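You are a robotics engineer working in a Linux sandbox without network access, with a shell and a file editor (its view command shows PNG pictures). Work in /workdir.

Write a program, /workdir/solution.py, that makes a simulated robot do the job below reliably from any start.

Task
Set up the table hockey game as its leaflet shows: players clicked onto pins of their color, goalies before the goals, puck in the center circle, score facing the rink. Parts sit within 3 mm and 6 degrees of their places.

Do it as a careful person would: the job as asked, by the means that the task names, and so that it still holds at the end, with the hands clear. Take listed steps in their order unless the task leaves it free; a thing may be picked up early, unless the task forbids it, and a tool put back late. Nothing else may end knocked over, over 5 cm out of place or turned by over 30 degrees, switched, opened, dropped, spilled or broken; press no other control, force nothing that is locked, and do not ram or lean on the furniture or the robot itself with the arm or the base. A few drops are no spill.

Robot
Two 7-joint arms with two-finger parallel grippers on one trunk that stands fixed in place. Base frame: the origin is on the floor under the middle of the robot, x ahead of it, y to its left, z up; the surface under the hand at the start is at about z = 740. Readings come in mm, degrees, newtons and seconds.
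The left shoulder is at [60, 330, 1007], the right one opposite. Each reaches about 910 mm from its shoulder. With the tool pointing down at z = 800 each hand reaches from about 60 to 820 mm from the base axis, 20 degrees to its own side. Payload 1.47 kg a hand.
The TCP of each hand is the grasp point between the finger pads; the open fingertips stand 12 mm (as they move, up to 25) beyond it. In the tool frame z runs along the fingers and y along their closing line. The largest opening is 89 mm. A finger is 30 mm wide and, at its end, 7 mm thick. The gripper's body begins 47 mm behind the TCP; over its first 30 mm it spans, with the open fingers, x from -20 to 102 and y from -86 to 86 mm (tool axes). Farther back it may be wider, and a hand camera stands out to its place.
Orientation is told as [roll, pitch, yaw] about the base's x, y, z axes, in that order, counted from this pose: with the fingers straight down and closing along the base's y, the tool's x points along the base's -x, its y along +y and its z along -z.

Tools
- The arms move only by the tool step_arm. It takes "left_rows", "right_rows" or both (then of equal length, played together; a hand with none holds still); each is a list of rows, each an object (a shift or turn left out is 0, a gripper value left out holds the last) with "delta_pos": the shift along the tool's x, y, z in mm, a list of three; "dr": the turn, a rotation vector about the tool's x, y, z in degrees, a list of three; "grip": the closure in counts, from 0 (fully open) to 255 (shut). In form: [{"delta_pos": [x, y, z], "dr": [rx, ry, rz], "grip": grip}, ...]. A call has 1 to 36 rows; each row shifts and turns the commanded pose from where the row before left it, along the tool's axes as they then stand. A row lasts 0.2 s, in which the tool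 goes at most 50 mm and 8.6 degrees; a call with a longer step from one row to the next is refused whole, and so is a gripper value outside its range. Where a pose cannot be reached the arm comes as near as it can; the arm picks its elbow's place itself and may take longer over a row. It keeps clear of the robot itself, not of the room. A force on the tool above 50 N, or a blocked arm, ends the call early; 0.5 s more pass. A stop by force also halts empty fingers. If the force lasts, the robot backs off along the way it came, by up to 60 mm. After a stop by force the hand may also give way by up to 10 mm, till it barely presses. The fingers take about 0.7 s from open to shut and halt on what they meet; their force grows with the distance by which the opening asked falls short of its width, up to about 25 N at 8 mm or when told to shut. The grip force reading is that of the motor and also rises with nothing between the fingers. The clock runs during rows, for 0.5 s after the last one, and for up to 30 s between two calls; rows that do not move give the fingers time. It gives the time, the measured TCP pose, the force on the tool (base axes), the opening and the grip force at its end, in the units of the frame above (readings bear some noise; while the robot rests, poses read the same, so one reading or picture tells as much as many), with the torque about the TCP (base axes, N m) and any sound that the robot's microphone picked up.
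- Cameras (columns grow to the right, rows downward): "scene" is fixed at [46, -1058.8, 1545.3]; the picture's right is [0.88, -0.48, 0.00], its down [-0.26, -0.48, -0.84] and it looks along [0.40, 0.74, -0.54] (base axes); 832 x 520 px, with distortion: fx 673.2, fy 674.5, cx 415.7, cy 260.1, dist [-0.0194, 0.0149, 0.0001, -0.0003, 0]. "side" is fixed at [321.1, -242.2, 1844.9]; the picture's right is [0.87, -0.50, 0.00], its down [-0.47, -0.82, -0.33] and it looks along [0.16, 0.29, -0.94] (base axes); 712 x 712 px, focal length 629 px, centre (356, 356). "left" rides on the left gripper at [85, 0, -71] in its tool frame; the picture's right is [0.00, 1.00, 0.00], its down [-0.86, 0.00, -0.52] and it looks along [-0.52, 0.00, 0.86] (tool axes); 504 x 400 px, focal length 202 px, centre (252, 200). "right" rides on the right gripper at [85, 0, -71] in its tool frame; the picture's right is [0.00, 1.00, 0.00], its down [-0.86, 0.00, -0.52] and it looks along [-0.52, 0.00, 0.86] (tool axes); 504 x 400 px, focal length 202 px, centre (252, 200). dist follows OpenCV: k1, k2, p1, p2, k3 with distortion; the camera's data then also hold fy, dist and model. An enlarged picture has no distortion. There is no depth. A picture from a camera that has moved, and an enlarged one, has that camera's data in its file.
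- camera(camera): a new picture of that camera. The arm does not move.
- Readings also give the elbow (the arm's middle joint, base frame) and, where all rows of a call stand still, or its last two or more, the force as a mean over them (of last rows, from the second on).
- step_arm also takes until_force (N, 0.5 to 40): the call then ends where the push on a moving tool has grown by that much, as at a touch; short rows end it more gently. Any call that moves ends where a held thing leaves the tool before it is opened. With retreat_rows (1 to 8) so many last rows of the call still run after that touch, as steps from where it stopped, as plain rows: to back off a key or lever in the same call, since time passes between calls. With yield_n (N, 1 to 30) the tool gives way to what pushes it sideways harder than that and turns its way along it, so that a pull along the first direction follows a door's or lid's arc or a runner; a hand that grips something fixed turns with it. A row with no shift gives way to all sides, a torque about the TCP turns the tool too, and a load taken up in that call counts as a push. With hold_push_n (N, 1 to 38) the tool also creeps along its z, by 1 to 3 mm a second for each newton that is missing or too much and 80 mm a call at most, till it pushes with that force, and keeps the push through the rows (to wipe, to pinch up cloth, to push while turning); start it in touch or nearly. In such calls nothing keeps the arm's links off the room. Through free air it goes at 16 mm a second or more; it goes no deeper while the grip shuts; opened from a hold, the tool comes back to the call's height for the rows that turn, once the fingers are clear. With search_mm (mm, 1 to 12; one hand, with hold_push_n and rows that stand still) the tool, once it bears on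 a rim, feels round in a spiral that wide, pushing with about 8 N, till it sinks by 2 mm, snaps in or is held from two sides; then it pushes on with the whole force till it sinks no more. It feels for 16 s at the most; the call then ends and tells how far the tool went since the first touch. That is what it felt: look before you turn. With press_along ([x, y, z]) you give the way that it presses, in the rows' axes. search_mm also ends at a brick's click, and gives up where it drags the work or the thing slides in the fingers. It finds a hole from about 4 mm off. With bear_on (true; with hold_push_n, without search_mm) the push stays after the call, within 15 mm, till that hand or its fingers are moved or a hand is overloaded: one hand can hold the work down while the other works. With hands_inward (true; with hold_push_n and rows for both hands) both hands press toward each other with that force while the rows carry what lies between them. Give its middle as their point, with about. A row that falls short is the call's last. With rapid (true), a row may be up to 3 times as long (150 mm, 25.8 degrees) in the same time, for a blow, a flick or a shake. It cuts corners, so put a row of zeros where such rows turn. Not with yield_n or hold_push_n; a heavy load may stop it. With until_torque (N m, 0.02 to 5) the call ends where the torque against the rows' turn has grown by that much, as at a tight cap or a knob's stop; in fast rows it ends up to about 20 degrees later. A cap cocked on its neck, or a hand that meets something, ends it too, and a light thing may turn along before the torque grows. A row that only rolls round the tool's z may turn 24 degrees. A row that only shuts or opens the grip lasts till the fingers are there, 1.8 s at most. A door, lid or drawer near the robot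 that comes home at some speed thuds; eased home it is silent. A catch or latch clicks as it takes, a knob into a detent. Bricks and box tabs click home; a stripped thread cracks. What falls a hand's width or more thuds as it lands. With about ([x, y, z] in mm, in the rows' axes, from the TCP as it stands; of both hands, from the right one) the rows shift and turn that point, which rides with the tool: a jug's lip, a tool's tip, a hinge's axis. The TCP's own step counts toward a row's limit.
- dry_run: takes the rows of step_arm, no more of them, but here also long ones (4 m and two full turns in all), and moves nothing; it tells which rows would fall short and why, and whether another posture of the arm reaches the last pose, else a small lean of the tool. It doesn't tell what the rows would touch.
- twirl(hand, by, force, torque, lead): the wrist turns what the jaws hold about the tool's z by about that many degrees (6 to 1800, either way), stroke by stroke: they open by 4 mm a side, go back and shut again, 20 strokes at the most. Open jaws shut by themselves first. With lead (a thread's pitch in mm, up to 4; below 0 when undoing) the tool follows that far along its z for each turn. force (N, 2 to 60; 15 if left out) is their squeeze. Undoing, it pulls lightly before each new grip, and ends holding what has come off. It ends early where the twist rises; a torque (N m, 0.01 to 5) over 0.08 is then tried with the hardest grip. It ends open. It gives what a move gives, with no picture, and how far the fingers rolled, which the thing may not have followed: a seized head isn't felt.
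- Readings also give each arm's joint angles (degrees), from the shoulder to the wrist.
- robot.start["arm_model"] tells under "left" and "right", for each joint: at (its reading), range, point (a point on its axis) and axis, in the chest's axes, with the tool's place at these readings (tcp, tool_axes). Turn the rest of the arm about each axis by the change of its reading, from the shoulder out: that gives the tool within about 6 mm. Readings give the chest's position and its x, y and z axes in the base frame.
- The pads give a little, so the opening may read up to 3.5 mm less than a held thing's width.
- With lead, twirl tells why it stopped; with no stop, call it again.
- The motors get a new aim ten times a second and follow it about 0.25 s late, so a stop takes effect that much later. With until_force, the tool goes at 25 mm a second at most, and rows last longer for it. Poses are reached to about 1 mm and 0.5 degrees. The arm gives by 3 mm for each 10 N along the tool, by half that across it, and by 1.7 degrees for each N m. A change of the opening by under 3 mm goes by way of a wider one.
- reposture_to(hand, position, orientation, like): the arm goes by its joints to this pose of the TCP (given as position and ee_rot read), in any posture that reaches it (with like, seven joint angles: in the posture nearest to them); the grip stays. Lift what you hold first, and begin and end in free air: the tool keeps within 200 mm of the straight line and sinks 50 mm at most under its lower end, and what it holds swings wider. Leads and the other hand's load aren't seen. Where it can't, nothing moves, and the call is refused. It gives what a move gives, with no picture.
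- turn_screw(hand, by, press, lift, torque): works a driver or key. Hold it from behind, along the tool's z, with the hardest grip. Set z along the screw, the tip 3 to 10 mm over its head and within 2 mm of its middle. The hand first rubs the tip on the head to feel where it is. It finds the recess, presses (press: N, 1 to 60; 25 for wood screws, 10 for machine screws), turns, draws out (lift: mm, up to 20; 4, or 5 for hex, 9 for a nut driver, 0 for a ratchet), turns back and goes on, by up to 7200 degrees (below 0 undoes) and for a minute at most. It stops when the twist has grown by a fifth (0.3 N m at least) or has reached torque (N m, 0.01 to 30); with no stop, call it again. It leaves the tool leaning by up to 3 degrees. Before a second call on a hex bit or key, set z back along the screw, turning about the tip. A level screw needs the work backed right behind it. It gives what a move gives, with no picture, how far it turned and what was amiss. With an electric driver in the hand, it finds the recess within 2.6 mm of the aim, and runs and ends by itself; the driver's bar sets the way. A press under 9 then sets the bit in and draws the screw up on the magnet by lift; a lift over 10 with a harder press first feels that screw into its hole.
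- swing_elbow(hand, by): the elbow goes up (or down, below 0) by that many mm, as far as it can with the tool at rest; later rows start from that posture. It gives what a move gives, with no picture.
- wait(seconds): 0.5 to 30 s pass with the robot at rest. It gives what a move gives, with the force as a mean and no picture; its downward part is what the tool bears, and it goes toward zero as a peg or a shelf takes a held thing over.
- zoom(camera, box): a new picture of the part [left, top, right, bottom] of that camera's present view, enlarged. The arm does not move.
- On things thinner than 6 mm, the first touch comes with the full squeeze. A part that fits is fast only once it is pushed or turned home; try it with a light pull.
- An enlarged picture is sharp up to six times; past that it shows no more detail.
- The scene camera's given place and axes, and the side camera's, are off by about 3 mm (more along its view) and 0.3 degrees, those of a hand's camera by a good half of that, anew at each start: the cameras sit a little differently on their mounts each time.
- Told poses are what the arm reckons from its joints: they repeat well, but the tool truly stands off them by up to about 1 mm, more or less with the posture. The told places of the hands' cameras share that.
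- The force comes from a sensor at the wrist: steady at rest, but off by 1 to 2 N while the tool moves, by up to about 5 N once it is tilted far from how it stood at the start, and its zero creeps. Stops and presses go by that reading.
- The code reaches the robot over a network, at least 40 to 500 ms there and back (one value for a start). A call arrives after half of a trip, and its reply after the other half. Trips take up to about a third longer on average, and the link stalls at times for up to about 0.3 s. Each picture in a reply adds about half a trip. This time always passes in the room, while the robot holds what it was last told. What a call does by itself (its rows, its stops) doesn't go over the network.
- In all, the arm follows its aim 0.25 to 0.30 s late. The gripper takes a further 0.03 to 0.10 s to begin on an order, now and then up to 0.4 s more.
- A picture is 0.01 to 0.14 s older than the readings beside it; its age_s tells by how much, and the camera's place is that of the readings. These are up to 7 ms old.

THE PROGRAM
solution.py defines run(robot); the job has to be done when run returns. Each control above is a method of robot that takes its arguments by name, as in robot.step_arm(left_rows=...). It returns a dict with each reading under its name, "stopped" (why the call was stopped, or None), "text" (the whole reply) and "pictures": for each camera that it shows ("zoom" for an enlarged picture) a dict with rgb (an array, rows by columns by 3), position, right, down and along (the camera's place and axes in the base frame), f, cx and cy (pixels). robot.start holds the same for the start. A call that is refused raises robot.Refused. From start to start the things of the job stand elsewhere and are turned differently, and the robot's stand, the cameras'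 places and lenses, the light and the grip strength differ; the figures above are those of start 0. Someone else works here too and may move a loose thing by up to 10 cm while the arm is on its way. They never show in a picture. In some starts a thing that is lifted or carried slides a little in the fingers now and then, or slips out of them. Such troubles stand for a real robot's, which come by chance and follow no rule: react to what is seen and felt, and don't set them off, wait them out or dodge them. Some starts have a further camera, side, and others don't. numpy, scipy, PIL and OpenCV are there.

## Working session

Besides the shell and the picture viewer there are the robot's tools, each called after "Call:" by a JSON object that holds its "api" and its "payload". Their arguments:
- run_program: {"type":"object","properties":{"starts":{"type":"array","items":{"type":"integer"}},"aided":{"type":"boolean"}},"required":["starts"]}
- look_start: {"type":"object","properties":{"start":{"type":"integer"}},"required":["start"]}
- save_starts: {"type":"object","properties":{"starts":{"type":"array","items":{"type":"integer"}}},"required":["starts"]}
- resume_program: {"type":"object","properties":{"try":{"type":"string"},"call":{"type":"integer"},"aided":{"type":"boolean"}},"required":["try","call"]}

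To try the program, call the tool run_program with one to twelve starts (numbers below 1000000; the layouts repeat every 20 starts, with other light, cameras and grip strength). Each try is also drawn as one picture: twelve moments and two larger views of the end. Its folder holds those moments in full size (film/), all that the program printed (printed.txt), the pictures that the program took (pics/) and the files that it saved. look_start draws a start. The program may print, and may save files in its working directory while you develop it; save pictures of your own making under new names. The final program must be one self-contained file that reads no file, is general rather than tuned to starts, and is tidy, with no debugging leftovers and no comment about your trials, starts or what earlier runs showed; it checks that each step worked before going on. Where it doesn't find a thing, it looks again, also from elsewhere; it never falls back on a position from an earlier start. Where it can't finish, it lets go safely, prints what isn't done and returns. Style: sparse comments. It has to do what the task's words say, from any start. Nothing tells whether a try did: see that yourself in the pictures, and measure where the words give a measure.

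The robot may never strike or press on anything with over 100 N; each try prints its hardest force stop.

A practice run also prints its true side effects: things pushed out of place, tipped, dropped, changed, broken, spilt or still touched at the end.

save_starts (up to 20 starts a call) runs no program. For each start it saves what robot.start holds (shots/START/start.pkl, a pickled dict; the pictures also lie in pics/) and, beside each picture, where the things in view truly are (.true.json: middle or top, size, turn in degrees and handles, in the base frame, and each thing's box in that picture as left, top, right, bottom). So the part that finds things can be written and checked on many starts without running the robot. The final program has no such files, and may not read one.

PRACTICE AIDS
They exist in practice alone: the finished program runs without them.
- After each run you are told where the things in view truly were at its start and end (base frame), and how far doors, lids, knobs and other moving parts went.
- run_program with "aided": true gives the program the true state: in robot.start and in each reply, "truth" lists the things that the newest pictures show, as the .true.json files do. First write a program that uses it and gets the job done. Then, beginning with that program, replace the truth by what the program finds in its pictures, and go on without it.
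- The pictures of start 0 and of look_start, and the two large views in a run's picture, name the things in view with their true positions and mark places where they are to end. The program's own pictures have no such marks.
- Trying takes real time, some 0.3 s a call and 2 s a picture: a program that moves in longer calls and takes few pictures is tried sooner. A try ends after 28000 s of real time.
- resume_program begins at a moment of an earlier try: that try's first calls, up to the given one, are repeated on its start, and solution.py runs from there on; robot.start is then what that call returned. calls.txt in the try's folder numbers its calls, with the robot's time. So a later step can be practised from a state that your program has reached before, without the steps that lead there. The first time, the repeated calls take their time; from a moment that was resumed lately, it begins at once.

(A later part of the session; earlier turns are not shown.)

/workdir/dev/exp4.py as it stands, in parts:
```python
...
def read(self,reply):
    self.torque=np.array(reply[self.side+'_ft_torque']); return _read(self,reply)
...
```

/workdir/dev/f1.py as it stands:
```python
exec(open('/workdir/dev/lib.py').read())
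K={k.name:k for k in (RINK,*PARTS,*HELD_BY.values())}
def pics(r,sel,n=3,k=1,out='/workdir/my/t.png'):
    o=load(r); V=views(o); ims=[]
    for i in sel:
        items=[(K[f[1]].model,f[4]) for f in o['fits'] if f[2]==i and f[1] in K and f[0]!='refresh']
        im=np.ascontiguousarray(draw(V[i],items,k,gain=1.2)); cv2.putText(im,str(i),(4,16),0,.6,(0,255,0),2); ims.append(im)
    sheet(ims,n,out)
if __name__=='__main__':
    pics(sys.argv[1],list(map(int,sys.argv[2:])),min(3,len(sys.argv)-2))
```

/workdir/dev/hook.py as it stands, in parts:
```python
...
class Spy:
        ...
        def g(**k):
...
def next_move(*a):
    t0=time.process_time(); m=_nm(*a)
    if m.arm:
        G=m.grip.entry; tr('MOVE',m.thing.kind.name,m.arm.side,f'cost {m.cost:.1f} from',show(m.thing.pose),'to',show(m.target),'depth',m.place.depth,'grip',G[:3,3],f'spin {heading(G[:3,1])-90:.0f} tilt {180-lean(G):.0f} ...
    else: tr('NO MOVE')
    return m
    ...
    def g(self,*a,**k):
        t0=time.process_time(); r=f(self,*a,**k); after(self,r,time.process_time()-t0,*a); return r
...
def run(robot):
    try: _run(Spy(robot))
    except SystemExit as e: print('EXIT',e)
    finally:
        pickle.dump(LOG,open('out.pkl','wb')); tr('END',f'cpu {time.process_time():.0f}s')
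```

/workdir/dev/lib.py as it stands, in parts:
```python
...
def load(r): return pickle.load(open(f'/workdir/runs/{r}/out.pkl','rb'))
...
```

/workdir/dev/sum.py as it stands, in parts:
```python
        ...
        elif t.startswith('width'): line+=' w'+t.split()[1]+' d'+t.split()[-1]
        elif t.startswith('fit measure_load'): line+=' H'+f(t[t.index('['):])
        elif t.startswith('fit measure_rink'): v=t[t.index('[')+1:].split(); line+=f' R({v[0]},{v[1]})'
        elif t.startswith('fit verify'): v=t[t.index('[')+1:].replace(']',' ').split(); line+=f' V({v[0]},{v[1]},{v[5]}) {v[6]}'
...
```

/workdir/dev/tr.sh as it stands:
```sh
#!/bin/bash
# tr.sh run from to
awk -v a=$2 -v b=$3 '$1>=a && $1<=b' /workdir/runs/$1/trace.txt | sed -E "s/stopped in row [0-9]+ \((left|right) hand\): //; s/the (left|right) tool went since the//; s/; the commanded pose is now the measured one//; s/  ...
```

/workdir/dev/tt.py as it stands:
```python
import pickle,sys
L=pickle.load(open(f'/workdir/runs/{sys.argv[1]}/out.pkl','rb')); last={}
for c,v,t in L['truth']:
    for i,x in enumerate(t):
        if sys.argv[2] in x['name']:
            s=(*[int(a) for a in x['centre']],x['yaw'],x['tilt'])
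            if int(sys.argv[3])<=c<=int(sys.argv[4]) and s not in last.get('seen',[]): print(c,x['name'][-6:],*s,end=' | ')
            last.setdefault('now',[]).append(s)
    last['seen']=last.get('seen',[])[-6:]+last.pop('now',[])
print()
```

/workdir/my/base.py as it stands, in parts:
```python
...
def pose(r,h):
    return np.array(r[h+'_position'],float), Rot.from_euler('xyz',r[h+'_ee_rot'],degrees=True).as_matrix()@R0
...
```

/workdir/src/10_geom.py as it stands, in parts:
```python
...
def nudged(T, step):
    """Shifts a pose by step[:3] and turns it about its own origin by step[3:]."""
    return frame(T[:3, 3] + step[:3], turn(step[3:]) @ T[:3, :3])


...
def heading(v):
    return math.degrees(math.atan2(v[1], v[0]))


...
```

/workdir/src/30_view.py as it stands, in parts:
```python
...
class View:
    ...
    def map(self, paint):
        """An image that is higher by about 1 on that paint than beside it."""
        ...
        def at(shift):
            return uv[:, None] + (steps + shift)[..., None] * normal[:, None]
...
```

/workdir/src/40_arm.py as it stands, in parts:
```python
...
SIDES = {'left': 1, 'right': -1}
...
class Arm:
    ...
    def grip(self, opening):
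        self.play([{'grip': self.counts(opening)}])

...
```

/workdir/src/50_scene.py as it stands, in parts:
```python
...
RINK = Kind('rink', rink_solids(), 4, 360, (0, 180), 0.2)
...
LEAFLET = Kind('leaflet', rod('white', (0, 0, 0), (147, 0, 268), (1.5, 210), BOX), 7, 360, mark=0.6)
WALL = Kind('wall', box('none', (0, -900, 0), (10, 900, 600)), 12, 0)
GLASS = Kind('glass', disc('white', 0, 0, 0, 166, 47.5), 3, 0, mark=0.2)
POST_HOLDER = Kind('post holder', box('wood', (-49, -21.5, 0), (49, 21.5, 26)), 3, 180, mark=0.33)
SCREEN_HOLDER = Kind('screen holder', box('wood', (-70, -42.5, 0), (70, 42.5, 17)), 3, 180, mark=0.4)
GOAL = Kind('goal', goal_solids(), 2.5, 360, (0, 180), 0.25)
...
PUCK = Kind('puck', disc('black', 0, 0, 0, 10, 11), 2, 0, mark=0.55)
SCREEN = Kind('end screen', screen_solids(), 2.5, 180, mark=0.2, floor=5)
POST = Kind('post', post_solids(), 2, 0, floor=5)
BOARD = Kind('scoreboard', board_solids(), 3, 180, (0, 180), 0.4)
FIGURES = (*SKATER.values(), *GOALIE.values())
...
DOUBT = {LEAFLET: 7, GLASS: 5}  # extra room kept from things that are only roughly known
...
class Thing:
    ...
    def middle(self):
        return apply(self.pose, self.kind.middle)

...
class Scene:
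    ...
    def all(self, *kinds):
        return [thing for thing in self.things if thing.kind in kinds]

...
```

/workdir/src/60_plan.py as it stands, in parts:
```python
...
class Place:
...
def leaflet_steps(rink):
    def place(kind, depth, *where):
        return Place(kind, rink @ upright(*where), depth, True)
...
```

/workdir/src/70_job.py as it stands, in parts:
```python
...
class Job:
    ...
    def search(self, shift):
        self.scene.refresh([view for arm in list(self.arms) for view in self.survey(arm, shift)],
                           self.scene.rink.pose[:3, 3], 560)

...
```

```bash
cd /workdir; cat > dev/q3.py <<'E'
exec(open('/workdir/dev/lib.py').read())
for s in (54,56,37,38,27,31,25,48):
    o=load(f'023_start{s}'); cur=None; out=[]
    for l in open(f'/workdir/runs/023_start{s}/trace.txt'):
        if 'fit measure_load' in l:
            v=int(re.search(r' v (\d+)',l)[1]); cur=dict(v=v,H=re.search(r'\[.*\] .*',l)[0],free=[],rim=None); out.append(cur)
        elif 'fit measure_rink' in l and cur and 'R' not in cur: cur['R']=l[l.index('[')+1:].split()[:3]
        elif 'RIM' in l: cur['rim']=float(l.split()[3])
        elif 'PROBE' in l:
            w=l.split(); at=np.array(w[10:13],float); F=np.array(w[14:17],float)
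            if w[5]=='ok=1' and F[2]<1.5: cur['free'].append(at[:2]+F[:2]*.2)
    for c in out:
        d=o['views'][c['v']]; T=d['tool']
        if c['free']:
            f=np.array(c['free']); m=(f.max(0)+f.min(0))/2; sx=np.sign(T[0,0])
            print(s,d['side'][0],T[:2,3].round(),'tx',T[:3,0].round(1),'rim %.1f'%c['rim'],'n',len(f),'mid',m.round(1),'span',np.ptp(f,axis=0).round(1),'tool',(m*(sx,-sx)).round(1),re.sub(' +',' ',c['H']),c['R'])
E
python3 dev/q3.py; python3 dev/f1.py 023_start37 49 50 51; python3 dev/tt.py 023_start37 screen 166 185; dev/tr.sh 023_start37 166 182
```

```text
54 l [519. 131.] tx [-1. -0. -0.] rim 0.0 n 4 mid [0.1 0.4] span [0.9 0.5] tool [-0.1  0.4] [-0.2 -0.1 0.1 -0. 0.5 0. ] 0.81 ['0.2', '0.1', '0.4']
54 l [ 513. -271.] tx [ 0.9 -0.   0.5] rim -0.0 n 4 mid [-0.7  0.2] span [0.5 1. ] tool [-0.7 -0.2] [-0.3 0. 0.1 0. -0.7 -0.3] 0.69 ['-0.', '0.2', '-0.']
54 l [ 513. -270.] tx [0.9 0.  0.5] rim -0.5 n 3 mid [-0.1 -0.5] span [0.8 0.1] tool [-0.1  0.5] [-0.3 0.3 0.1 -0. -0.8 -0.4] 0.72 ['-0.1', '0.1', '0.1']
54 l [ 514. -271.] tx [0.9 0.  0.5] rim -0.8 n 3 mid [-0.1 -0.6] span [0.4 0.5] tool [-0.1  0.6] [-0.3 0.3 0.1 -0. -0.9 -0.4] 0.68 ['-0.2', '0.', '0.1']
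54 l [ 512. -272.] tx [ 0.9 -0.   0.5] rim -1.0 n 9 mid [0.2 0. ] span [0.6 1.2] tool [ 0.2 -0. ] [-0.3 -0.2 0.1 0. -1.1 -0.1] 0.68 ['-0.1', '0.1', '0.']
54 l [ 513. -270.] tx [-0.9 -0.  -0.5] rim -0.0 n 7 mid [-0.3 -0.4] span [0.9 1.3] tool [ 0.3 -0.4] [ 1.2 -0.2 0.2 0.6 0.7 -0.1] 0.71 ['-0.2', '-0.4', '-0.1']
54 l [ 512. -271.] tx [-0.9 -0.  -0.5] rim 0.3 n 8 mid [-0.4 -0. ] span [0.9 1.1] tool [ 0.4 -0. ] [ 0.4 0.1 -0.2 0.3 1.3 -0.1] 0.70 ['0.4', '0.2', '0.1']
54 l [ 513. -271.] tx [-0.9 -0.  -0.5] rim 0.4 n 6 mid [-0.3 -0.6] span [0.9 1.3] tool [ 0.3 -0.6] [ 0.2 -0. 0. 0.5 2.5 -0. ] 0.66 ['0.1', '-0.2', '0.']
56 l [469.  79.] tx [-1. -0. -0.] rim 0.5 n 5 mid [-0.6  0.8] span [1.1 0.6] tool [0.6 0.8] [-0.7 0.1 0.1 -0.2 0.8 -0. ] 0.76 ['-0.1', '0.5', '0.8']
56 r [ 471. -322.] tx [ 1.  -0.  -0.2] rim 1.5 n 4 mid [1.3 0.6] span [0.4 0.3] tool [ 1.3 -0.6] [-1.1 -0.2 0.1 0.1 1.3 0.5] 0.72 ['0.4', '-0.2', '-0.3']
37 l [469. 181.] tx [1. 0. 0.] rim -0.5 n 2 mid [-0.6  0.9] span [0.9 0.2] tool [-0.6 -0.9] [-0.8 -0.2 0.1 0.5 0.1 -0.3] 0.72 ['0.6', '0.3', '0.3']
38 l [469. 131.] tx [-1. -0.  0.] rim 0.1 n 6 mid [-0.1  0.4] span [1.  1.1] tool [0.1 0.4] [-0.9 0. -0.1 0.4 0.7 -0.2] 0.80 ['0.4', '0.1', '0.5']
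38 l [ 465. -271.] tx [0.9 0.  0.3] rim 0.3 n 7 mid [0.6 0.3] span [0.9 1. ] tool [ 0.6 -0.3] [-0.2 -0.5 0.2 -0. 0.6 -0.1] 0.73 ['-1.2', '-0.2', '0.']
38 l [ 465. -272.] tx [0.9 0.  0.3] rim -1.0 n 5 mid [ 0. -0.] span [3.5 0.4] tool [0. 0.] [-0.5 -0.2 0.1 -0. -0.6 -0.1] 0.81 ['-0.8', '-0.2', '0.1']
27 l [569.  80.] tx [-1. -0. -0.] rim 0.1 n 3 mid [-0.5  0.4] span [0.3 0.2] tool [0.5 0.4] [ 0.3 -0.4 -0. 0.1 0.9 -0.1] 0.79 ['0.3', '0.1', '0.2']
27 r [ 571. -322.] tx [ 1.  0. -0.] rim -1.8 n 17 mid [-0.4 -0.5] span [6.2 1.3] tool [-0.4  0.5] [-2.3 -0.3 -0. -0.1 -1.2 0.2] 0.66 ['-0.9', '0.7', '0.2']
27 l [569.  81.] tx [-1. -0. -0.] rim 4.4 n 5 mid [-1.9  0.9] span [0.7 0.8] tool [1.9 0.9] [ 2.2 0.1 0.1 -0.2 0.5 -0. ] 0.78 ['0.3', '-0.6', '0.1']
31 l [570. 131.] tx [ 1. -0.  0.] rim -1.2 n 7 mid [-1.1  1. ] span [0.8 0.6] tool [-1.1 -1. ] [-0.6 0.4 0.2 0.6 0.4 -0. ] 0.71 ['0.', '-0.', '0.4']
31 r [ 570. -272.] tx [ 1. -0.  0.] rim 0.5 n 3 mid [-0.4  0.2] span [0.5 0.6] tool [-0.4 -0.2] [ 0. 0.7 0.2 0.3 0.5 -0.1] 0.74 ['-0.6', '-0.3', '0.']
31 l [570. 130.] tx [-1.  0.  0.] rim -0.6 n 5 mid [0.2 1.5] span [1.  0.8] tool [-0.2  1.5] [-0.4 0.2 0. -0.5 0.1 -0. ] 0.78 ['-0.1', '0.3', '0.6']
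25 l [419. 230.] tx [ 1. -0.  0.] rim -0.3 n 4 mid [-0.2  0.7] span [0.3 0.5] tool [-0.2 -0.7] [-0.5 0.4 -0.1 0.2 0.3 -0.1] 0.68 ['0.6', '0.2', '0.4']
25 l [ 422. -172.] tx [-1. -0.  0.] rim 0.7 n 4 mid [-0.7  0.1] span [1.  1.2] tool [0.7 0.1] [ 1. 0.3 -0. 0.4 0.7 -0.3] 0.76 ['-2.1', '0.1', '-0.']
48 l [570.  30.] tx [-1. -0.  0.] rim 0.5 n 3 mid [-1.  1.] span [1.  0.5] tool [1. 1.] [-0.5 0.1 -0.1 -0.2 1. 0. ] 0.83 ['-0.', '0.3', '0.1']
48 r [ 571. -371.] tx [1. 0. 0.] rim 1.5 n 9 mid [-0.  -0.4] span [1.  1.6] tool [-0.   0.4] [-0.6 -0. 0.2 -0.3 1.1 -0. ] 0.87 ['0.6', '0.1', '0.1']
48 l [570.  31.] tx [-1.  0.  0.] rim 0.1 n 6 mid [-0.6  0.6] span [0.9 1. ] tool [0.6 0.6] [-1. -0.3 -0.1 -0.1 1. 0.1] 0.85 ['0.3', '-0.1', '0.2']
172 screen 580 300 805 -89.0 1 | 173 screen 516 -212 833 60.0 92 | 174 screen 470 173 799 0.0 0 | 174 screen 516 -220 834 41.0 92 | 175 screen 516 -220 834 40.0 92 | 176 screen 516 -220 834 28.0 92 | 177 screen 516 -220 834 30.0 92 | 178 screen 513 -219 832 5.0 95 | 179 screen 511 -219 831 -1.0 96 | 180 screen 511 -219 831 1.0 96 | 181 screen 510 -219 833 -1.0 96 | 182 screen 513 -220 835 10.0 96 | 183 screen 514 -220 833 11.0 96 | 184 screen 514 -220 833 11.0 97 | 185 screen 515 -220 834 10.0 96 | 
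 166 348.4 fit verify end screen v 48 [-0.9 0.5 -0.1 -0. -0. 0. ] 0.83
 166 348.4 fit measure_rink rink v 48 [ 0.1 0.1 0.2 -0. -0. 0.1] 0.27
 166 348.4 MOVE end screen left cost 0.7 from [580.5 300.9 745.1] yaw 90.4 lean 0.0 to [ 471.3 -220.8 766.1] yaw 0.3 lean 0.0 depth 14 grip [ 0. 0. 67.7] spin 0 tilt 0 w 6.0 (22, 16) 0s
 168 353.6 rec confirm end screen v 49 [ 0.1 -0.8 0.1] 0.97
 171 360.5 width 5.6 J [-29 26 35 116 -21 44 -72] drift 21
 175 368.5 fit measure_load end screen v 50 [ 0. -0.3 -0. -0.1 -0.8 -0.7] 0.21
 175 368.5 fit measure_rink rink v 50 [-1. 0.9 -0.1 -0. 0. 0. ] 0.05
 180 376.1 {until_force: 2.5} [467.3, -218.9, 857.9] [-0.4, 3.0, 1.5] 6.0 FORCE got
 180 376.1 RIM 10.224664648009366 [-0.4 3. 1.5]
```

View /workdir/my/t.png

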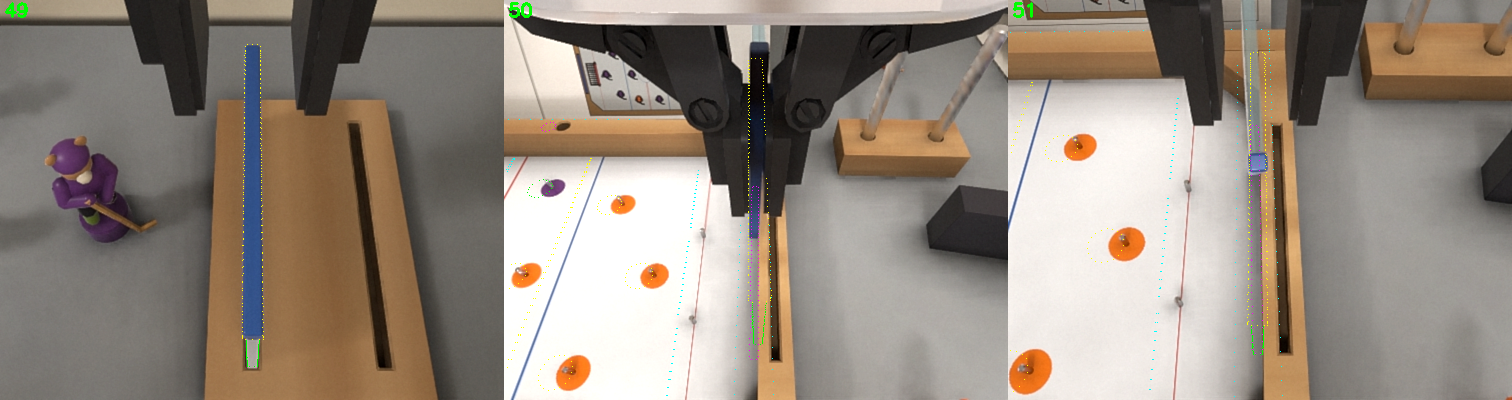

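```bash
cd /workdir; grep -l "slipped" runs/*/trace.txt; for f in $(grep -l "slipped" runs/02*/trace.txt); do echo == $f; grep -B4 -A3 "slipped" $f | grep -v "stops so far" | cut -c1-170; done
```

```text
runs/022_start27/trace.txt
runs/022_start48/trace.txt
== runs/022_start27/trace.txt
 466  912.9   OPENING 63.2 0.0 [576.3, -289.4, 863.6]
 467  913.8   width 0.0 J [ 18  16 -14 116   2  48  71] drift 5
 467  913.8 SETBACK the goal slipped out (array([ 576.1, -289.7,  863.8]),)
== runs/022_start48/trace.txt
 364  730.8   width 9.6 J [-26  51  27  68 -23  66  91] drift 23
 365  733.0     step_arm {} [719.1, -435.8, 882.8] [-0.3, 0.2, 0.0] 0.0 stopped in row 6 (right hand): the held thing left the tool; the commanded pose is now the measure
 365  733.0   OPENING 9.6 0.0 [719.1, -435.8, 882.8]
 366  733.9   width 0.0 J [-25  48  28  65 -21  72  90] drift 21
 366  733.9 SETBACK the post slipped out (array([ 719. , -435.8,  882.7]),)
 376  751.1   rec refresh post holder v 108 [-0.7  0.1 -0.6] 0.50
 376  751.1   rec refresh scoreboard v 108 [ -0.   -0.9 179.9] 0.48
 376  751.1 FOUND 27 lacking [] 0s
```

```bash
cd /workdir; grep -E "seat False" runs/020*/trace.txt runs/022*/trace.txt | sed -E 's/ +/ /g; s/runs.//; s/.trace.txt//' | cut -c1-80
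```

```text
020_start2: 182 390.4 seat False [0.2 0.2 0.5] 23.7
020_start4: 301 743.8 seat False [-1.7 0.6 0. ] 23.7
020_start4: 309 761.2 seat False [-0.8 0.8 0.2] 23.7
020_start4: 317 777.7 seat False [-0.9 0.8 0.3] 23.7
020_start4: 411 1015.2 seat False [-0.6 1.1 4.4] 5.6
020_start4: 419 1031.3 seat False [ 0.4 -1.7 4.2] 6.1
020_start4: 427 1061.7 seat False [ 5.2 -2.7 10.6] 6.1
022_start27: 381 772.2 seat False [ 1. 0.6 -0.5] 21.9
022_start27: 388 781.1 seat False [ 1.4 0.8 -0.4] 21.9
022_start27: 395 790.2 seat False [ 1.4 0.1 -0.5] 21.9
022_start27: 439 872.4 seat False [ 0.4 -8. 8.3] 64.0
022_start27: 446 879.6 seat False [ 0.1 -0.8 12. ] 63.7
022_start27: 453 886.9 seat False [-0.1 -0.4 10.6] 63.7
022_start27: 462 907.6 seat False [-8.9 -5. 9.8] 63.2
022_start31: 108 212.6 seat False [0.2 0. 4.7] 22.1
022_start31: 376 765.1 seat False [ 0.4 -0.4 -0.8] 5.5
022_start31: 383 774.6 seat False [ 0.1 -0.6 -0.9] 5.5
022_start32: 165 334.1 seat False [-0.5 -0.1 12.6] 23.9
022_start32: 396 822.5 seat False [ 1.5 2.3 20.3] 22.1
022_start32: 402 830.9 seat False [ 1.3 0.4 -1.1] 22.1
022_start32: 409 840.1 seat False [ 1.5 0.7 -0.9] 22.1
022_start32: 416 849.1 seat False [ 1.8 1.3 -0.9] 22.1
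022_start32: 436 884.4 seat False [ 1.7 1.2 -0.5] 22.1
022_start32: 443 893.6 seat False [ 1.8 1.7 -0.5] 22.1
022_start32: 450 902.9 seat False [ 2.1 1.5 -0.6] 22.1
022_start37: 370 891.9 seat False [ 0.6 -1.4 -0.7] 5.6
022_start37: 377 903.7 seat False [ 0.9 -1.2 -0.9] 5.6
022_start37: 384 915.5 seat False [ 0.8 -0.7 -0.9] 5.6
022_start39: 285 625.5 seat False [ 1.4 0.5 -0.1] 24.0
022_start39: 292 636.0 seat False [ 1.7 0.4 -0.6] 23.6
022_start39: 299 646.5 seat False [ 2. 0.4 -0.7] 23.6
022_start39: 307 658.0 seat False [ 2. 0.1 -0.2] 23.6
022_start54: 155 316.2 seat False [-0.6 0.8 12.9] 24.1
022_start54: 343 677.5 seat False [ 0.4 -1.4 -0.9] 5.4
022_start54: 350 686.1 seat False [ 0.4 -0.9 -1. ] 5.4
022_start54: 357 694.5 seat False [ 0.4 -1.1 -1.1] 5.4
022_start54: 364 703.0 seat False [ 0.4 -1.4 -1.3] 5.4
022_start54: 384 737.8 seat False [ 1.5 -0.9 -1.2] 5.4
022_start54: 391 746.8 seat False [ 0.6 -0.9 -1.2] 5.4
022_start54: 398 755.6 seat False [ 1.8 -0.9 -1.5] 5.4
022_start54: 405 765.0 seat False [ 0.3 -0.9 -1.7] 5.4
```

```bash
cd /workdir; dev/tr.sh 022_start39 272 330 190 | grep -v "fit measure"; echo; dev/tr.sh 020_start4 290 330 190 | grep -v "fit measure"; echo; dev/tr.sh 022_start32 385 470 190 | grep -v "fit measure"
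```

```text
 274 601.0 fit verify orange goalie v 84 [-1.4 0.5 0.1 -0.1 -0.1 2.2] 0.58
 274 601.0 MOVE orange skater right cost 0.4 from [ 632.8 -280.4 740. ] yaw 172.2 lean 0.0 to [ 394.5 -136.1 756.1] yaw -89.9 lean 0.0 depth 8 grip [ 0. -1. 49.8] spin 90 tilt 0 w 26.8 (37, 
 276 605.5 rec confirm orange skater v 85 [ 0.5 -0.7 -0.2] 0.76
 279 612.1 width 24.0 J [-22 38 31 101 -25 49 -61] drift 25
 284 623.9 {until_force: 12} [391.2, -136.8, 805.9] [1.6, 1.1, 0.7] 24.0 FORCE got
 285 625.5 {until_force: 18} [391.5, -136.6, 805.8] [2.7, 0.3, 1.0] 24.0 FORCE got
 285 625.5 seat False [ 1.4 0.5 -0.1] 24.0
 286 626.7 width 24.0 J [ -30 0 61 148 -3 30 -148] drift 0
 291 634.3 {until_force: 12} [389.5, -137.2, 805.5] [2.6, 0.6, 0.9] 24.0 FORCE got
 292 636.0 {until_force: 18} [390.1, -137.0, 805.2] [3.0, 0.2, 0.9] 23.6 FORCE got
 292 636.0 seat False [ 1.7 0.4 -0.6] 23.6
 293 637.1 {} [390.3, -137.1, 805.2] [5.7, 1.2, -1.2] 23.6 heard: snap
 293 637.1 width 23.6 J [ -30 -1 61 150 -2 28 -148] drift 2
 294 638.4 {} [388.7, -137.4, 823.0] [0.5, 0.2, 1.2] 23.6 heard: pop
 298 644.8 {until_force: 12} [388.6, -137.6, 804.9] [2.8, 0.1, 0.2] 23.6 FORCE got
 299 646.5 {until_force: 18} [389.0, -137.4, 804.8] [4.1, 0.8, 0.4] 23.6 FORCE got
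 299 646.5 seat False [ 2. 0.4 -0.7] 23.6
 300 647.5 {} [389.1, -137.6, 804.7] [7.9, 0.3, -2.0] 23.6 heard: snap
 300 647.5 width 23.6 J [ -30 -3 62 151 -1 25 -149] drift 6
 301 648.8 {} [386.1, -137.9, 822.1] [0.3, 0.0, 0.9] 23.6 heard: pop
 306 656.4 {until_force: 12} [387.1, -137.9, 804.8] [3.1, 0.2, 0.8] 23.6 FORCE got
 307 658.0 {until_force: 18} [387.5, -137.9, 805.1] [3.4, 0.1, 1.5] 23.6 FORCE got
 307 658.0 seat False [ 2. 0.1 -0.2] 23.6
 308 659.2 width 23.6 J [ -29 -5 62 153 2 23 -151] drift 11
 313 672.9 {until_force: 3} [466.3, -438.0, 788.9] [0.4, 0.4, 1.6] 23.6 FORCE got
 313 672.9 seat True [-0.4 -0.7 -0.5] 23.6
 316 676.1 fit verify orange skater v 91 [ 1.3 -0.6 0.1 0. -0.2 -1.6] 0.70
 316 676.1 MOVE orange skater right cost 1.9 from [ 464.9 -437.1 740.3] yaw 88.7 lean 0.2 to [ 391.1 -137.4 756.1] yaw -89.7 lean 0.0 depth 8 grip [-0.3 -1.1 49.8] spin -75 tilt 0 w 26.2 (42
 318 683.2 rec confirm orange skater v 92 [ 0.6 -0.2 1.3] 0.75
 321 690.0 width 26.4 J [-62 13 46 139 -18 33 163] drift 18
 326 704.2 {until_force: 12} [390.2, -138.2, 806.0] [0.2, 0.5, 1.3] 25.9 heard: snap / FORCE got
 326 704.2 seat True [-0.2 -0.5 -0.5] 25.9
 329 707.5 fit verify orange skater v 94 [-1.6 -0.1 0.1 -0.1 -0.1 3.2] 0.52
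 329 707.5 MOVE puck right cost 0.0 from [484.6 80.4 740.1] yaw 0.0 lean 0.0 to [ 465.4 -171.3 756.1] yaw 30.5 lean 0.0 depth 0 grip [ 0. 0. 27.] spin 90 tilt 0 w 22.0 (38, 32) 0s

 290 716.5 rec confirm orange skater v 91 [-0.2 -0.2 0. ] 0.51
 293 724.9 width 24.0 J [ 17 19 2 120 3 51 16] drift 1
 298 734.2 {until_force: 12} [398.7, -135.9, 815.4] [0.3, 0.1, 0.5] 24.0 FORCE got
 299 739.4 {hold_push_n: 15, search_mm: 4} [395.6, -135.7, 805.9] [0.6, -0.1, 1.1] 23.7 first touch: [-3.0, 0.4, -9.3] / it sank and bears again, or is held from two sides
 300 741.6 {until_force: 18} [396.0, -135.6, 805.9] [-0.1, -0.5, 1.3] 23.7 FORCE got
 301 743.8 {until_force: 18} [396.1, -135.7, 805.9] [-0.3, -0.6, 0.5] 23.7 FORCE got
 301 743.8 seat False [-1.7 0.6 0. ] 23.7
 306 751.7 {until_force: 12} [397.8, -135.9, 814.6] [-0.4, 0.2, 1.0] 23.7 FORCE got
 307 757.0 {hold_push_n: 15, search_mm: 4} [397.2, -135.7, 805.9] [-0.3, 0.2, 0.6] 23.7 first touch: [-1.0, 0.2, -8.3] / it sank and bears again, or is held from two sides
 308 759.0 {until_force: 18} [397.2, -135.5, 805.8] [-0.7, -0.3, 0.9] 23.7 FORCE got
 309 761.2 {until_force: 18} [397.2, -135.4, 805.9] [-0.7, -0.3, 1.0] 23.7 FORCE got
 309 761.2 seat False [-0.8 0.8 0.2] 23.7
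 314 768.9 {until_force: 12} [397.4, -136.4, 814.5] [-0.1, 0.4, 0.6] 23.7 FORCE got
 315 773.8 {hold_push_n: 15, search_mm: 4} [396.4, -136.2, 805.9] [-0.4, 0.0, 1.4] 23.7 first touch: [-0.9, -0.1, -8.3] / it sank and bears again, or is held from two sides
 316 775.7 {until_force: 18} [396.6, -135.8, 806.0] [-0.4, -0.1, 0.6] 23.7 FORCE got
 317 777.7 {until_force: 18} [396.6, -135.7, 806.0] [-0.5, -0.4, 1.0] 23.7 FORCE got
 317 777.7 seat False [-0.9 0.8 0.3] 23.7
 322 792.1 {until_force: 3} [468.4, -436.1, 789.8] [0.5, 0.4, -0.1] 23.7 FORCE got
 322 792.1 seat True [0.3 0.1 0.7] 23.7
 325 795.8 fit verify orange skater v 96 [ 1.1 -0.2 0.2 -0.1 0.2 4.2] 0.61
 325 795.8 MOVE orange skater right cost 0.0 from [ 470.2 -435.5 740.3] yaw 94.4 lean 0.3 to [ 396.9 -136.1 756.1] yaw -89.7 lean 0.0 depth 8 grip [ 0. -1. 49.8] spin 90 tilt 0 w 26.8 (43, 3
 327 804.4 rec confirm orange goalie v 97 [-1.2 -0. -0.6] 0.73
 327 804.4 MOVE orange goalie right cost 2.6 from [ 469. -435.5 740.3] yaw 93.8 lean 0.3 to [ 471.6 -295.8 756.1] yaw -89.7 lean 0.0 depth 8 grip [ 0. -1. 55.8] spin -90 tilt 0 w 27.1 (43, 3
 329 813.0 rec confirm orange goalie v 98 [0.9 0. 1.1] 0.76

 386 803.3 fit verify post v 110 [ 1.2 0.5 -0.1 -0. 0. 0. ] 0.73
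 386 803.3 MOVE scoreboard right cost 1.4 from [ 760.7 -338. 739.7] yaw -63.6 lean 0.0 to [636.2 -21. 843.9] yaw -90.1 lean 0.0 depth 16 grip [ 0. 0. 44.] spin 0 tilt 0 w 22.0 (38, 32) 0s
 388 808.0 rec confirm scoreboard v 111 [-0.4 -0.2 -0.2] 0.50
 391 813.5 width 22.1 J [ -14 63 28 55 -27 67 -106] drift 27
 396 822.5 {until_force: 12} [637.3, -20.1, 908.5] [-0.2, 0.1, -0.9] 22.1 FORCE got
 396 822.5 seat False [ 1.5 2.3 20.3] 22.1
 397 823.4 width 22.1 J [ 10 44 30 67 -24 74 -50] drift 22
 402 830.9 seat False [ 1.3 0.4 -1.1] 22.1
 403 831.8 width 22.1 J [ 13 47 29 66 -25 75 -48] drift 21
 409 840.1 seat False [ 1.5 0.7 -0.9] 22.1
 410 841.0 width 22.1 J [ 13 46 28 66 -25 75 -49] drift 20
 416 849.1 seat False [ 1.8 1.3 -0.9] 22.1
 417 850.0 width 22.1 J [ 14 47 27 65 -24 75 -49] drift 20
 423 859.2 {until_force: 3} [518.2, -328.0, 787.8] [0.0, 0.3, -0.3] 22.1 FORCE got
 423 859.2 seat True [ 0.3 -0.2 -0.6] 22.1
 426 862.0 fit verify scoreboard v 117 [ 0.2 0.1 -0.3 0.2 0.1 -0.3] 0.81
 426 862.0 MOVE scoreboard right cost 0.0 from [ 519.6 -328.6 739.6] yaw -30.4 lean 0.2 to [636.1 -21.1 843.9] yaw -90.1 lean 0.0 depth 16 grip [ 0. 0. 44.] spin -180 tilt 0 w 22.0 (38, 32) 
 428 868.9 rec confirm scoreboard v 118 [-0.6 0.2 0.2] 0.70
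 431 874.2 width 22.1 J [-21 17 20 131 -10 34 37] drift 11
 436 884.4 seat False [ 1.7 1.2 -0.5] 22.1
 437 885.2 width 22.1 J [ 15 42 21 72 -15 68 126] drift 15
 443 893.6 seat False [ 1.8 1.7 -0.5] 22.1
 444 894.5 width 22.1 J [ 15 42 20 72 -14 68 126] drift 14
 450 902.9 seat False [ 2.1 1.5 -0.6] 22.1
 451 903.7 width 22.1 J [ 14 43 21 72 -15 68 126] drift 15
 457 912.5 {until_force: 12} [637.1, -20.6, 887.7] [-0.2, 0.6, 0.1] 22.1 FORCE got
 457 912.5 seat True [ 1.1 0.9 -0.3] 22.1
 460 915.2 fit verify scoreboard v 123 [ 0.2 0.2 -0.4 -0.3 -0.4 0.2] 0.69
 470 932.7 rec refresh end screen v 124 [-0.1 -0.2 0.1] 0.82
 470 932.7 rec refresh post v 124 [1.6 1.2 0. ] 0.90
 470 932.7 rec refresh goal v 124 [-0.3 -0.1 0.3] 0.50
 470 932.7 rec refresh purple skater v 124 [-0.2 1.2 -0.2] 0.47
 470 932.7 rec refresh purple skater v 124 [-0.3 0.8 -0.1] 0.58
 470 932.7 rec refresh purple skater v 124 [-0.9 0.9 0.3] 0.58
 470 932.7 rec refresh orange skater v 124 [-1. 0.7 1.2] 0.45
 470 932.7 rec refresh orange skater v 124 [0.1 0.2 0.6] 0.56
 470 932.7 rec refresh orange goalie v 124 [-0.2 0.7 2.3] 0.39
 470 932.7 rec refresh orange skater v 124 [-0.6 0.7 1.7] 0.54
 470 932.7 rec refresh orange skater v 124 [-0.3 0.8 1.3] 0.55
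 470 932.7 rec refresh orange skater v 124 [-1.1 0.8 -2.3] 0.60
 470 932.7 rec refresh scoreboard v 124 [-0.3 0.9 0.2] 0.56
 470 932.7 rec refresh puck v 124 [ 0.4 -0.2 0. ] 1.00
 470 932.7 FOUND 27 lacking [] 0s
```

```bash
cd /workdir; nproc; free -g | head -2; ls runs | tr '\n' ' '; echo; grep -h "fit verify" runs/020*/trace.txt runs/022*/trace.txt | sed -E 's/.*verify (orange |purple )?//; s/ v .* / /' | sort -k1,1 -k2,2 -k3,3 | awk '{k=$1; v=$NF; a[k]=a[k]" "v} END{for(k in a) print k, a[k]}' | cut -c1-200; grep -h "fit measure_load" runs/020*/trace.txt runs/022*/trace.txt | sed -E 's/.*load (orange |purple )?//; s/ v .* / /' | sort -k1,1 -k2,2 -k3,3 | awk '{k=$1; v=$NF; a[k]=a[k]" "v} END{for(k in a) print k, a[k]}' | cut -c1-200;  grep -h "fit measure_rink" runs/020*/trace.txt runs/022*/trace.txt | awk '{print $NF}' | sort | uniq -c | head -20 | tr '\n' ' '
```

```text
2
               total        used        free      shared  buff/cache   available
Mem:               3           0           3           0           0           3
002_start1 003_start0 004_start0 005_start0 006_start0 007_start0 008_start0 008_start13 008_start2 008_start3 008_start4 008_start5 009_start0 010_start1 011_start1 012_start1 013_start1 014_start1 015_start20 015_start24 015_start28 015_start30 016_start23 016_start34 016_start36 016_start44 017_start1 017_start2 018_start1 018_start2 019_start2 019_start6 019_start7 019_start9 020_start0 020_start10 020_start2 020_start3 020_start4 020_start6 021_start25 021_start27 021_start31 021_start32 021_start33 021_start35 021_start37 021_start38 021_start39 021_start48 021_start54 021_start56 022_start25 022_start27 022_start31 022_start32 022_start37 022_start38 022_start39 022_start48 022_start54 022_start56 023_start25 023_start27 023_start31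 023_start37 023_start38 023_start48 023_start54 023_start56 
skater  0.46 0.46 0.46 0.47 0.47 0.48 0.48 0.49 0.51 0.51 0.52 0.52 0.53 0.53 0.54 0.54 0.54 0.54 0.54 0.54 0.54 0.55 0.55 0.56 0.56 0.56 0.56 0.56 0.56 0.56 0.56 0.56 0.57 0.57 0.57 0.57 0.58 0.58 0.
end  0.11 0.83 0.84 0.84 0.85 0.85 0.86 0.87 0.87 0.87 0.88 0.89 0.90 0.90 0.91 0.91 0.91 0.92 0.93 0.93 0.93 0.94 0.94 0.94 0.95 0.95 0.95 0.95 0.96 0.97 0.97 0.98
scoreboard  0.67 0.69 0.75 0.76 0.77 0.78 0.78 0.81 0.81 0.82 0.83 0.85 0.86 0.92 0.96 0.98 1.00
puck  0.98 0.98 1.00 1.00 1.00 1.00 1.00 1.00 1.00 1.00 1.00 1.00 1.00 1.00 1.00 1.00
post  0.68 0.68 0.68 0.71 0.73 0.73 0.75 0.76 0.78 0.79 0.79 0.80 0.82 0.82 0.83 0.84 0.85 0.85 0.87 0.87 0.87 0.88 0.89 0.89 0.92 0.92 0.92 0.93
goal  0.49 0.51 0.52 0.53 0.53 0.53 0.55 0.55 0.57 0.58 0.58 0.58 0.59 0.60 0.60 0.60 0.61 0.62 0.62 0.63 0.63 0.63 0.64 0.65 0.65 0.66 0.67 0.68 0.69 0.70 0.76 0.80
goalie  0.38 0.40 0.41 0.42 0.46 0.50 0.51 0.53 0.53 0.54 0.54 0.57 0.58 0.58 0.58 0.58 0.59 0.59 0.59 0.59 0.59 0.63 0.65 0.68 0.69 0.70 0.70 0.71 0.75 0.76 0.76 0.80 0.80 0.81 0.82
skater  0.20 0.35 0.41 0.42 0.44 0.44 0.46 0.48 0.48 0.48 0.48 0.48 0.48 0.49 0.50 0.50 0.51 0.51 0.51 0.51 0.52 0.52 0.53 0.53 0.53 0.54 0.54 0.54 0.54 0.54 0.54 0.54 0.54 0.54 0.55 0.55 0.56 0.56 0.
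end  0.45 0.55 0.56 0.61 0.61 0.62 0.64 0.67 0.68 0.71 0.71 0.72 0.72 0.72 0.72 0.73 0.73 0.74 0.75 0.75 0.76 0.77 0.77 0.78 0.78 0.78 0.79 0.80 0.80 0.80 0.80 0.80 0.80 0.80 0.81 0.81 0.81 0.82 0.82 
scoreboard  0.42 0.60 0.71 0.73 0.74 0.74 0.74 0.75 0.76 0.76 0.76 0.77 0.77 0.77 0.78 0.78 0.78 0.78 0.79 0.79 0.80 0.81 0.82 0.82 0.85 0.90 0.91 0.91
puck  0.75 0.89 0.89 0.91 0.91 0.94 0.94 0.94 0.95 0.96 0.97 0.97 0.98 0.99 0.99 1.00
post  0.50 0.66 0.69 0.69 0.71 0.74 0.76 0.77 0.77 0.78 0.78 0.79 0.82 0.83 0.83 0.83 0.83 0.83 0.84 0.85 0.86 0.87 0.87 0.88 0.89 0.89 0.90 0.93
goal  0.04 0.06 0.08 0.23 0.37 0.56 0.59 0.60 0.60 0.63 0.63 0.63 0.63 0.65 0.65 0.65 0.67 0.67 0.67 0.67 0.68 0.68 0.69 0.70 0.70 0.71 0.72 0.79 0.84 0.85 0.86 0.86 0.87 0.89 0.91 0.91
goalie  0.31 0.37 0.37 0.38 0.38 0.39 0.39 0.42 0.42 0.43 0.46 0.47 0.47 0.47 0.50 0.51 0.51 0.54 0.55 0.57 0.58 0.58 0.62 0.62 0.62 0.65 0.67 0.70 0.72 0.73 0.73 0.74 0.75 0.75 0.76
      2 0.05       2 0.06       5 0.07       4 0.08       1 0.09       4 0.10       4 0.11       7 0.12       6 0.13       4 0.14       3 0.15       2 0.16       5 0.17       4 0.18       5 0.19       1 0.20       5 0.21       7 0.22       4 0.23       8 0.24 
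```

```bash
cd /workdir; cat > dev/p3.py <<'E'
"""offline planner over logged scenes: p3.py noise run..."""
exec(open('/workdir/dev/lib.py').read())
K={k.name:k for k in (RINK,LEAFLET,WALL,GLASS,POST_HOLDER,SCREEN_HOLDER,GOAL,PUCK,SCREEN,POST,BOARD,*FIGURES)}
class Rb:
    start=pickle.load(open('/workdir/shots/0/start.pkl','rb'))
def scene_of(r,seed=0):
    f=f'/workdir/dev/scenes/{r}.pkl'
    if not os.path.exists(f): os.makedirs('/workdir/dev/scenes',exist_ok=True); pickle.dump(load(r)['scenes'][0][1],open(f,'wb'))
    L=[(K[k],p) for k,p in pickle.load(open(f,'rb'))]; g=np.random.default_rng(seed)
    S=Scene(L[0][1]); S.things+=[Thing(k,nudged(p,g.normal(size=6)*(.8,.8,0,0,0,1.5)*(seed>0))) for k,p in L[1:]]
    S.ground+=[t.middle() for t in S.things if t.kind not in (*DOUBT,WALL)]
    return S
def plan(r,seed,stop=False):
    S=scene_of(r,seed); arms=[Arm(Rb,s) for s in SIDES]; t0=time.time(); out=[]; n=0
    for step in leaflet_steps(S.rink.pose):
        for _ in range(10+3*len(step)):
            places=[p for p in step if all(t.place is not p for t in S.things)]; things=[t for t in S.all(*{p.kind for p in places}) if not t.place]
            if not things: break
            m=next_move(S,arms,things,places); n+=1
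            if not m.arm:
                out.append('FAIL '+str([(t.kind.name,t.pose[:2,3].round().tolist(),round(heading(t.pose[:2,0]))) for t in things]))
                if stop: return S,arms,things,places
                break
            if arms[0] is not m.arm: arms.reverse()
            if m.cost>4.5 or not m.place.final or m.thing.place: out.append(f"{m.thing.kind.name.split()[-1][:6]}{m.arm.side[0]}{m.cost:.0f}{'*'*(not m.place.final)}{'H'*(not m.grip.firm)}{'R'*bool(m.thing.place)}")
            m.thing.pose=m.target; m.thing.place=m.place if m.place.final else None
    print(int(r.split('start')[1])%20,seed,S.rink.pose[:2,3].round(),len(S.things),n,f'{time.time()-t0:.0f}s',' '.join(out),flush=True)
if __name__=='__main__':
    for r in sys.argv[2:]:
        for seed in map(int,sys.argv[1].split(',')): plan(r,seed)
E
export OMP_NUM_THREADS=1 OPENBLAS_NUM_THREADS=1; time (ls runs | grep -E "^(020|022)" | xargs -P 4 -n 1 python3 dev/p3.py 0 | sort -n)
```

```text
0 0 [570.  31.] 27 20 5s goalr5
2 0 [420.  30.] 27 20 3s 
3 0 [ 521. -121.] 27 20 4s skaterl5 puckl6 scorebr5
4 0 [ 469. -170.] 27 21 6s skaterl7 skaterr12*H
5 0 [420.  29.] 27 20 3s 
6 0 [520. -20.] 27 20 4s goaliel5
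7 0 [ 570. -120.] 27 21 3s screenr0R
8 0 [ 570. -170.] 27 21 3s screenr0R
10 0 [ 620. -120.] 27 21 4s screenr1R screenl5
11 0 [570. -70.] 27 22 11s scorebr5* screenr1R scorebr7
12 0 [519. -20.] 27 20 3s 
14 0 [520. -70.] 27 20 2s 
16 0 [ 470. -121.] 27 20 2s goalier6
17 0 [470. -20.] 27 21 6s goalier0* goalr5
18 0 [470. -70.] 27 20 3s 
19 0 [ 469. -171.] 27 20 3s 
real	0m21.191s
user	0m39.405s
sys	0m2.538s
```

```bash
cd /workdir; grep -E "MOVE|confirm|FOUND|SETB" runs/022_start38/trace.txt | sed -E 's/ +/ /g; s/lean [0-9.]+//g' | cut -c1-200 | head -24; export OMP_NUM_THREADS=1 OPENBLAS_NUM_THREADS=1; python3 dev/p3.py 1,2,3,4,5,6 022_start38; python3 dev/f1.py 022_start38 $(grep "rec confirm" runs/022_start38/trace.txt | tail -1 | awk '{print $8}')
```

```text
 82 129.3 FOUND 27 lacking [] 39s
 82 129.3 MOVE goal left cost 0.4 from [293.3 7.8 740.1] yaw 48.6  to [469.2 84.5 756.1] yaw -89.8  depth 8 grip [ 0. 0. 33.6] spin 0 tilt 0 w 65.4 (75, 75) 0s
 85 169.4 rec confirm goal v 46 [0.6 1.4 0.1] 0.65
 97 193.7 MOVE goal right cost 1.2 from [ 624.4 -183.1 740.1] yaw -173.7  to [ 470.5 -224.5 756.1] yaw 90.2  depth 8 grip [ 1.5 0. 33.5] spin 0 tilt 10 w 65.4 (81, 75) 0s
 101 207.2 rec confirm goal v 49 [-0.5 0.5 -0.2] 0.61
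 112 226.3 MOVE purple skater right cost 0.0 from [339. 230.8 740. ] yaw -175.2  to [411.8 21.7 756.1] yaw -90.0  depth 8 grip [ 0. -1. 49.8] spin 90 tilt 0 w 26.8 (43, 37) 0s
 114 234.2 rec confirm purple skater v 52 [0.2 1.5 2.9] 0.87
 125 252.6 MOVE purple skater left cost 0.2 from [537. 390. 740.] yaw -108.0  to [527.3 21.6 756.1] yaw -90.0  depth 8 grip [ 0. -1. 49.8] spin 90 tilt 0 w 26.8 (43, 37) 0s
 130 274.3 rec confirm purple skater v 55 [ 0.8 -0.3 2.7] 0.88
 143 303.2 MOVE purple skater left cost 0.0 from [432.6 328.9 740. ] yaw 106.1  to [ 395.4 -104.7 756.1] yaw -89.9  depth 8 grip [ 0. -1. 49.8] spin 90 tilt 0 w 26.8 (43, 37) 0s
 148 323.2 rec confirm purple skater v 58 [0.3 0.3 1.1] 0.84
 161 349.4 MOVE purple skater left cost 1.0 from [278. 315.8 740. ] yaw -138.9  to [ 543. -104.1 756.1] yaw -89.9  depth 8 grip [ 0. 0.5 49.7] spin 90 tilt 10 w 26.8 (43, 37) 0s
 164 361.4 rec confirm purple skater v 61 [1.3 1.4 1.1] 0.90
 176 390.3 MOVE purple skater left cost 1.4 from [280.1 376.3 740. ] yaw 129.4  to [468.9 -27.5 756.1] yaw -89.8  depth 8 grip [-0. -2.5 49.7] spin 90 tilt 10 w 26.8 (43, 37) 0s
 182 407.3 rec confirm purple skater v 64 [ 0.2 0.3 -0.2] 0.85
 196 435.6 MOVE purple goalie left cost 1.5 from [333.4 301.5 740. ] yaw 22.2  to [468.4 55.5 756.1] yaw -89.8  depth 8 grip [ 0. -1. 55.8] spin 90 tilt 0 w 27.1 (43, 34) 0s
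 198 440.9 rec confirm purple skater v 67 [0.7 1.4 0.4] 0.66
 256 511.2 FOUND 27 lacking [] 0s
 314 591.8 FOUND 27 lacking [] 0s
18 1 [470. -70.] 27 20 1s 
18 2 [470. -70.] 27 20 1s 
18 3 [470. -70.] 27 20 1s 
18 4 [470. -70.] 27 20 1s 
18 5 [470. -70.] 27 20 1s 
18 6 [470. -70.] 27 20 1s 
```

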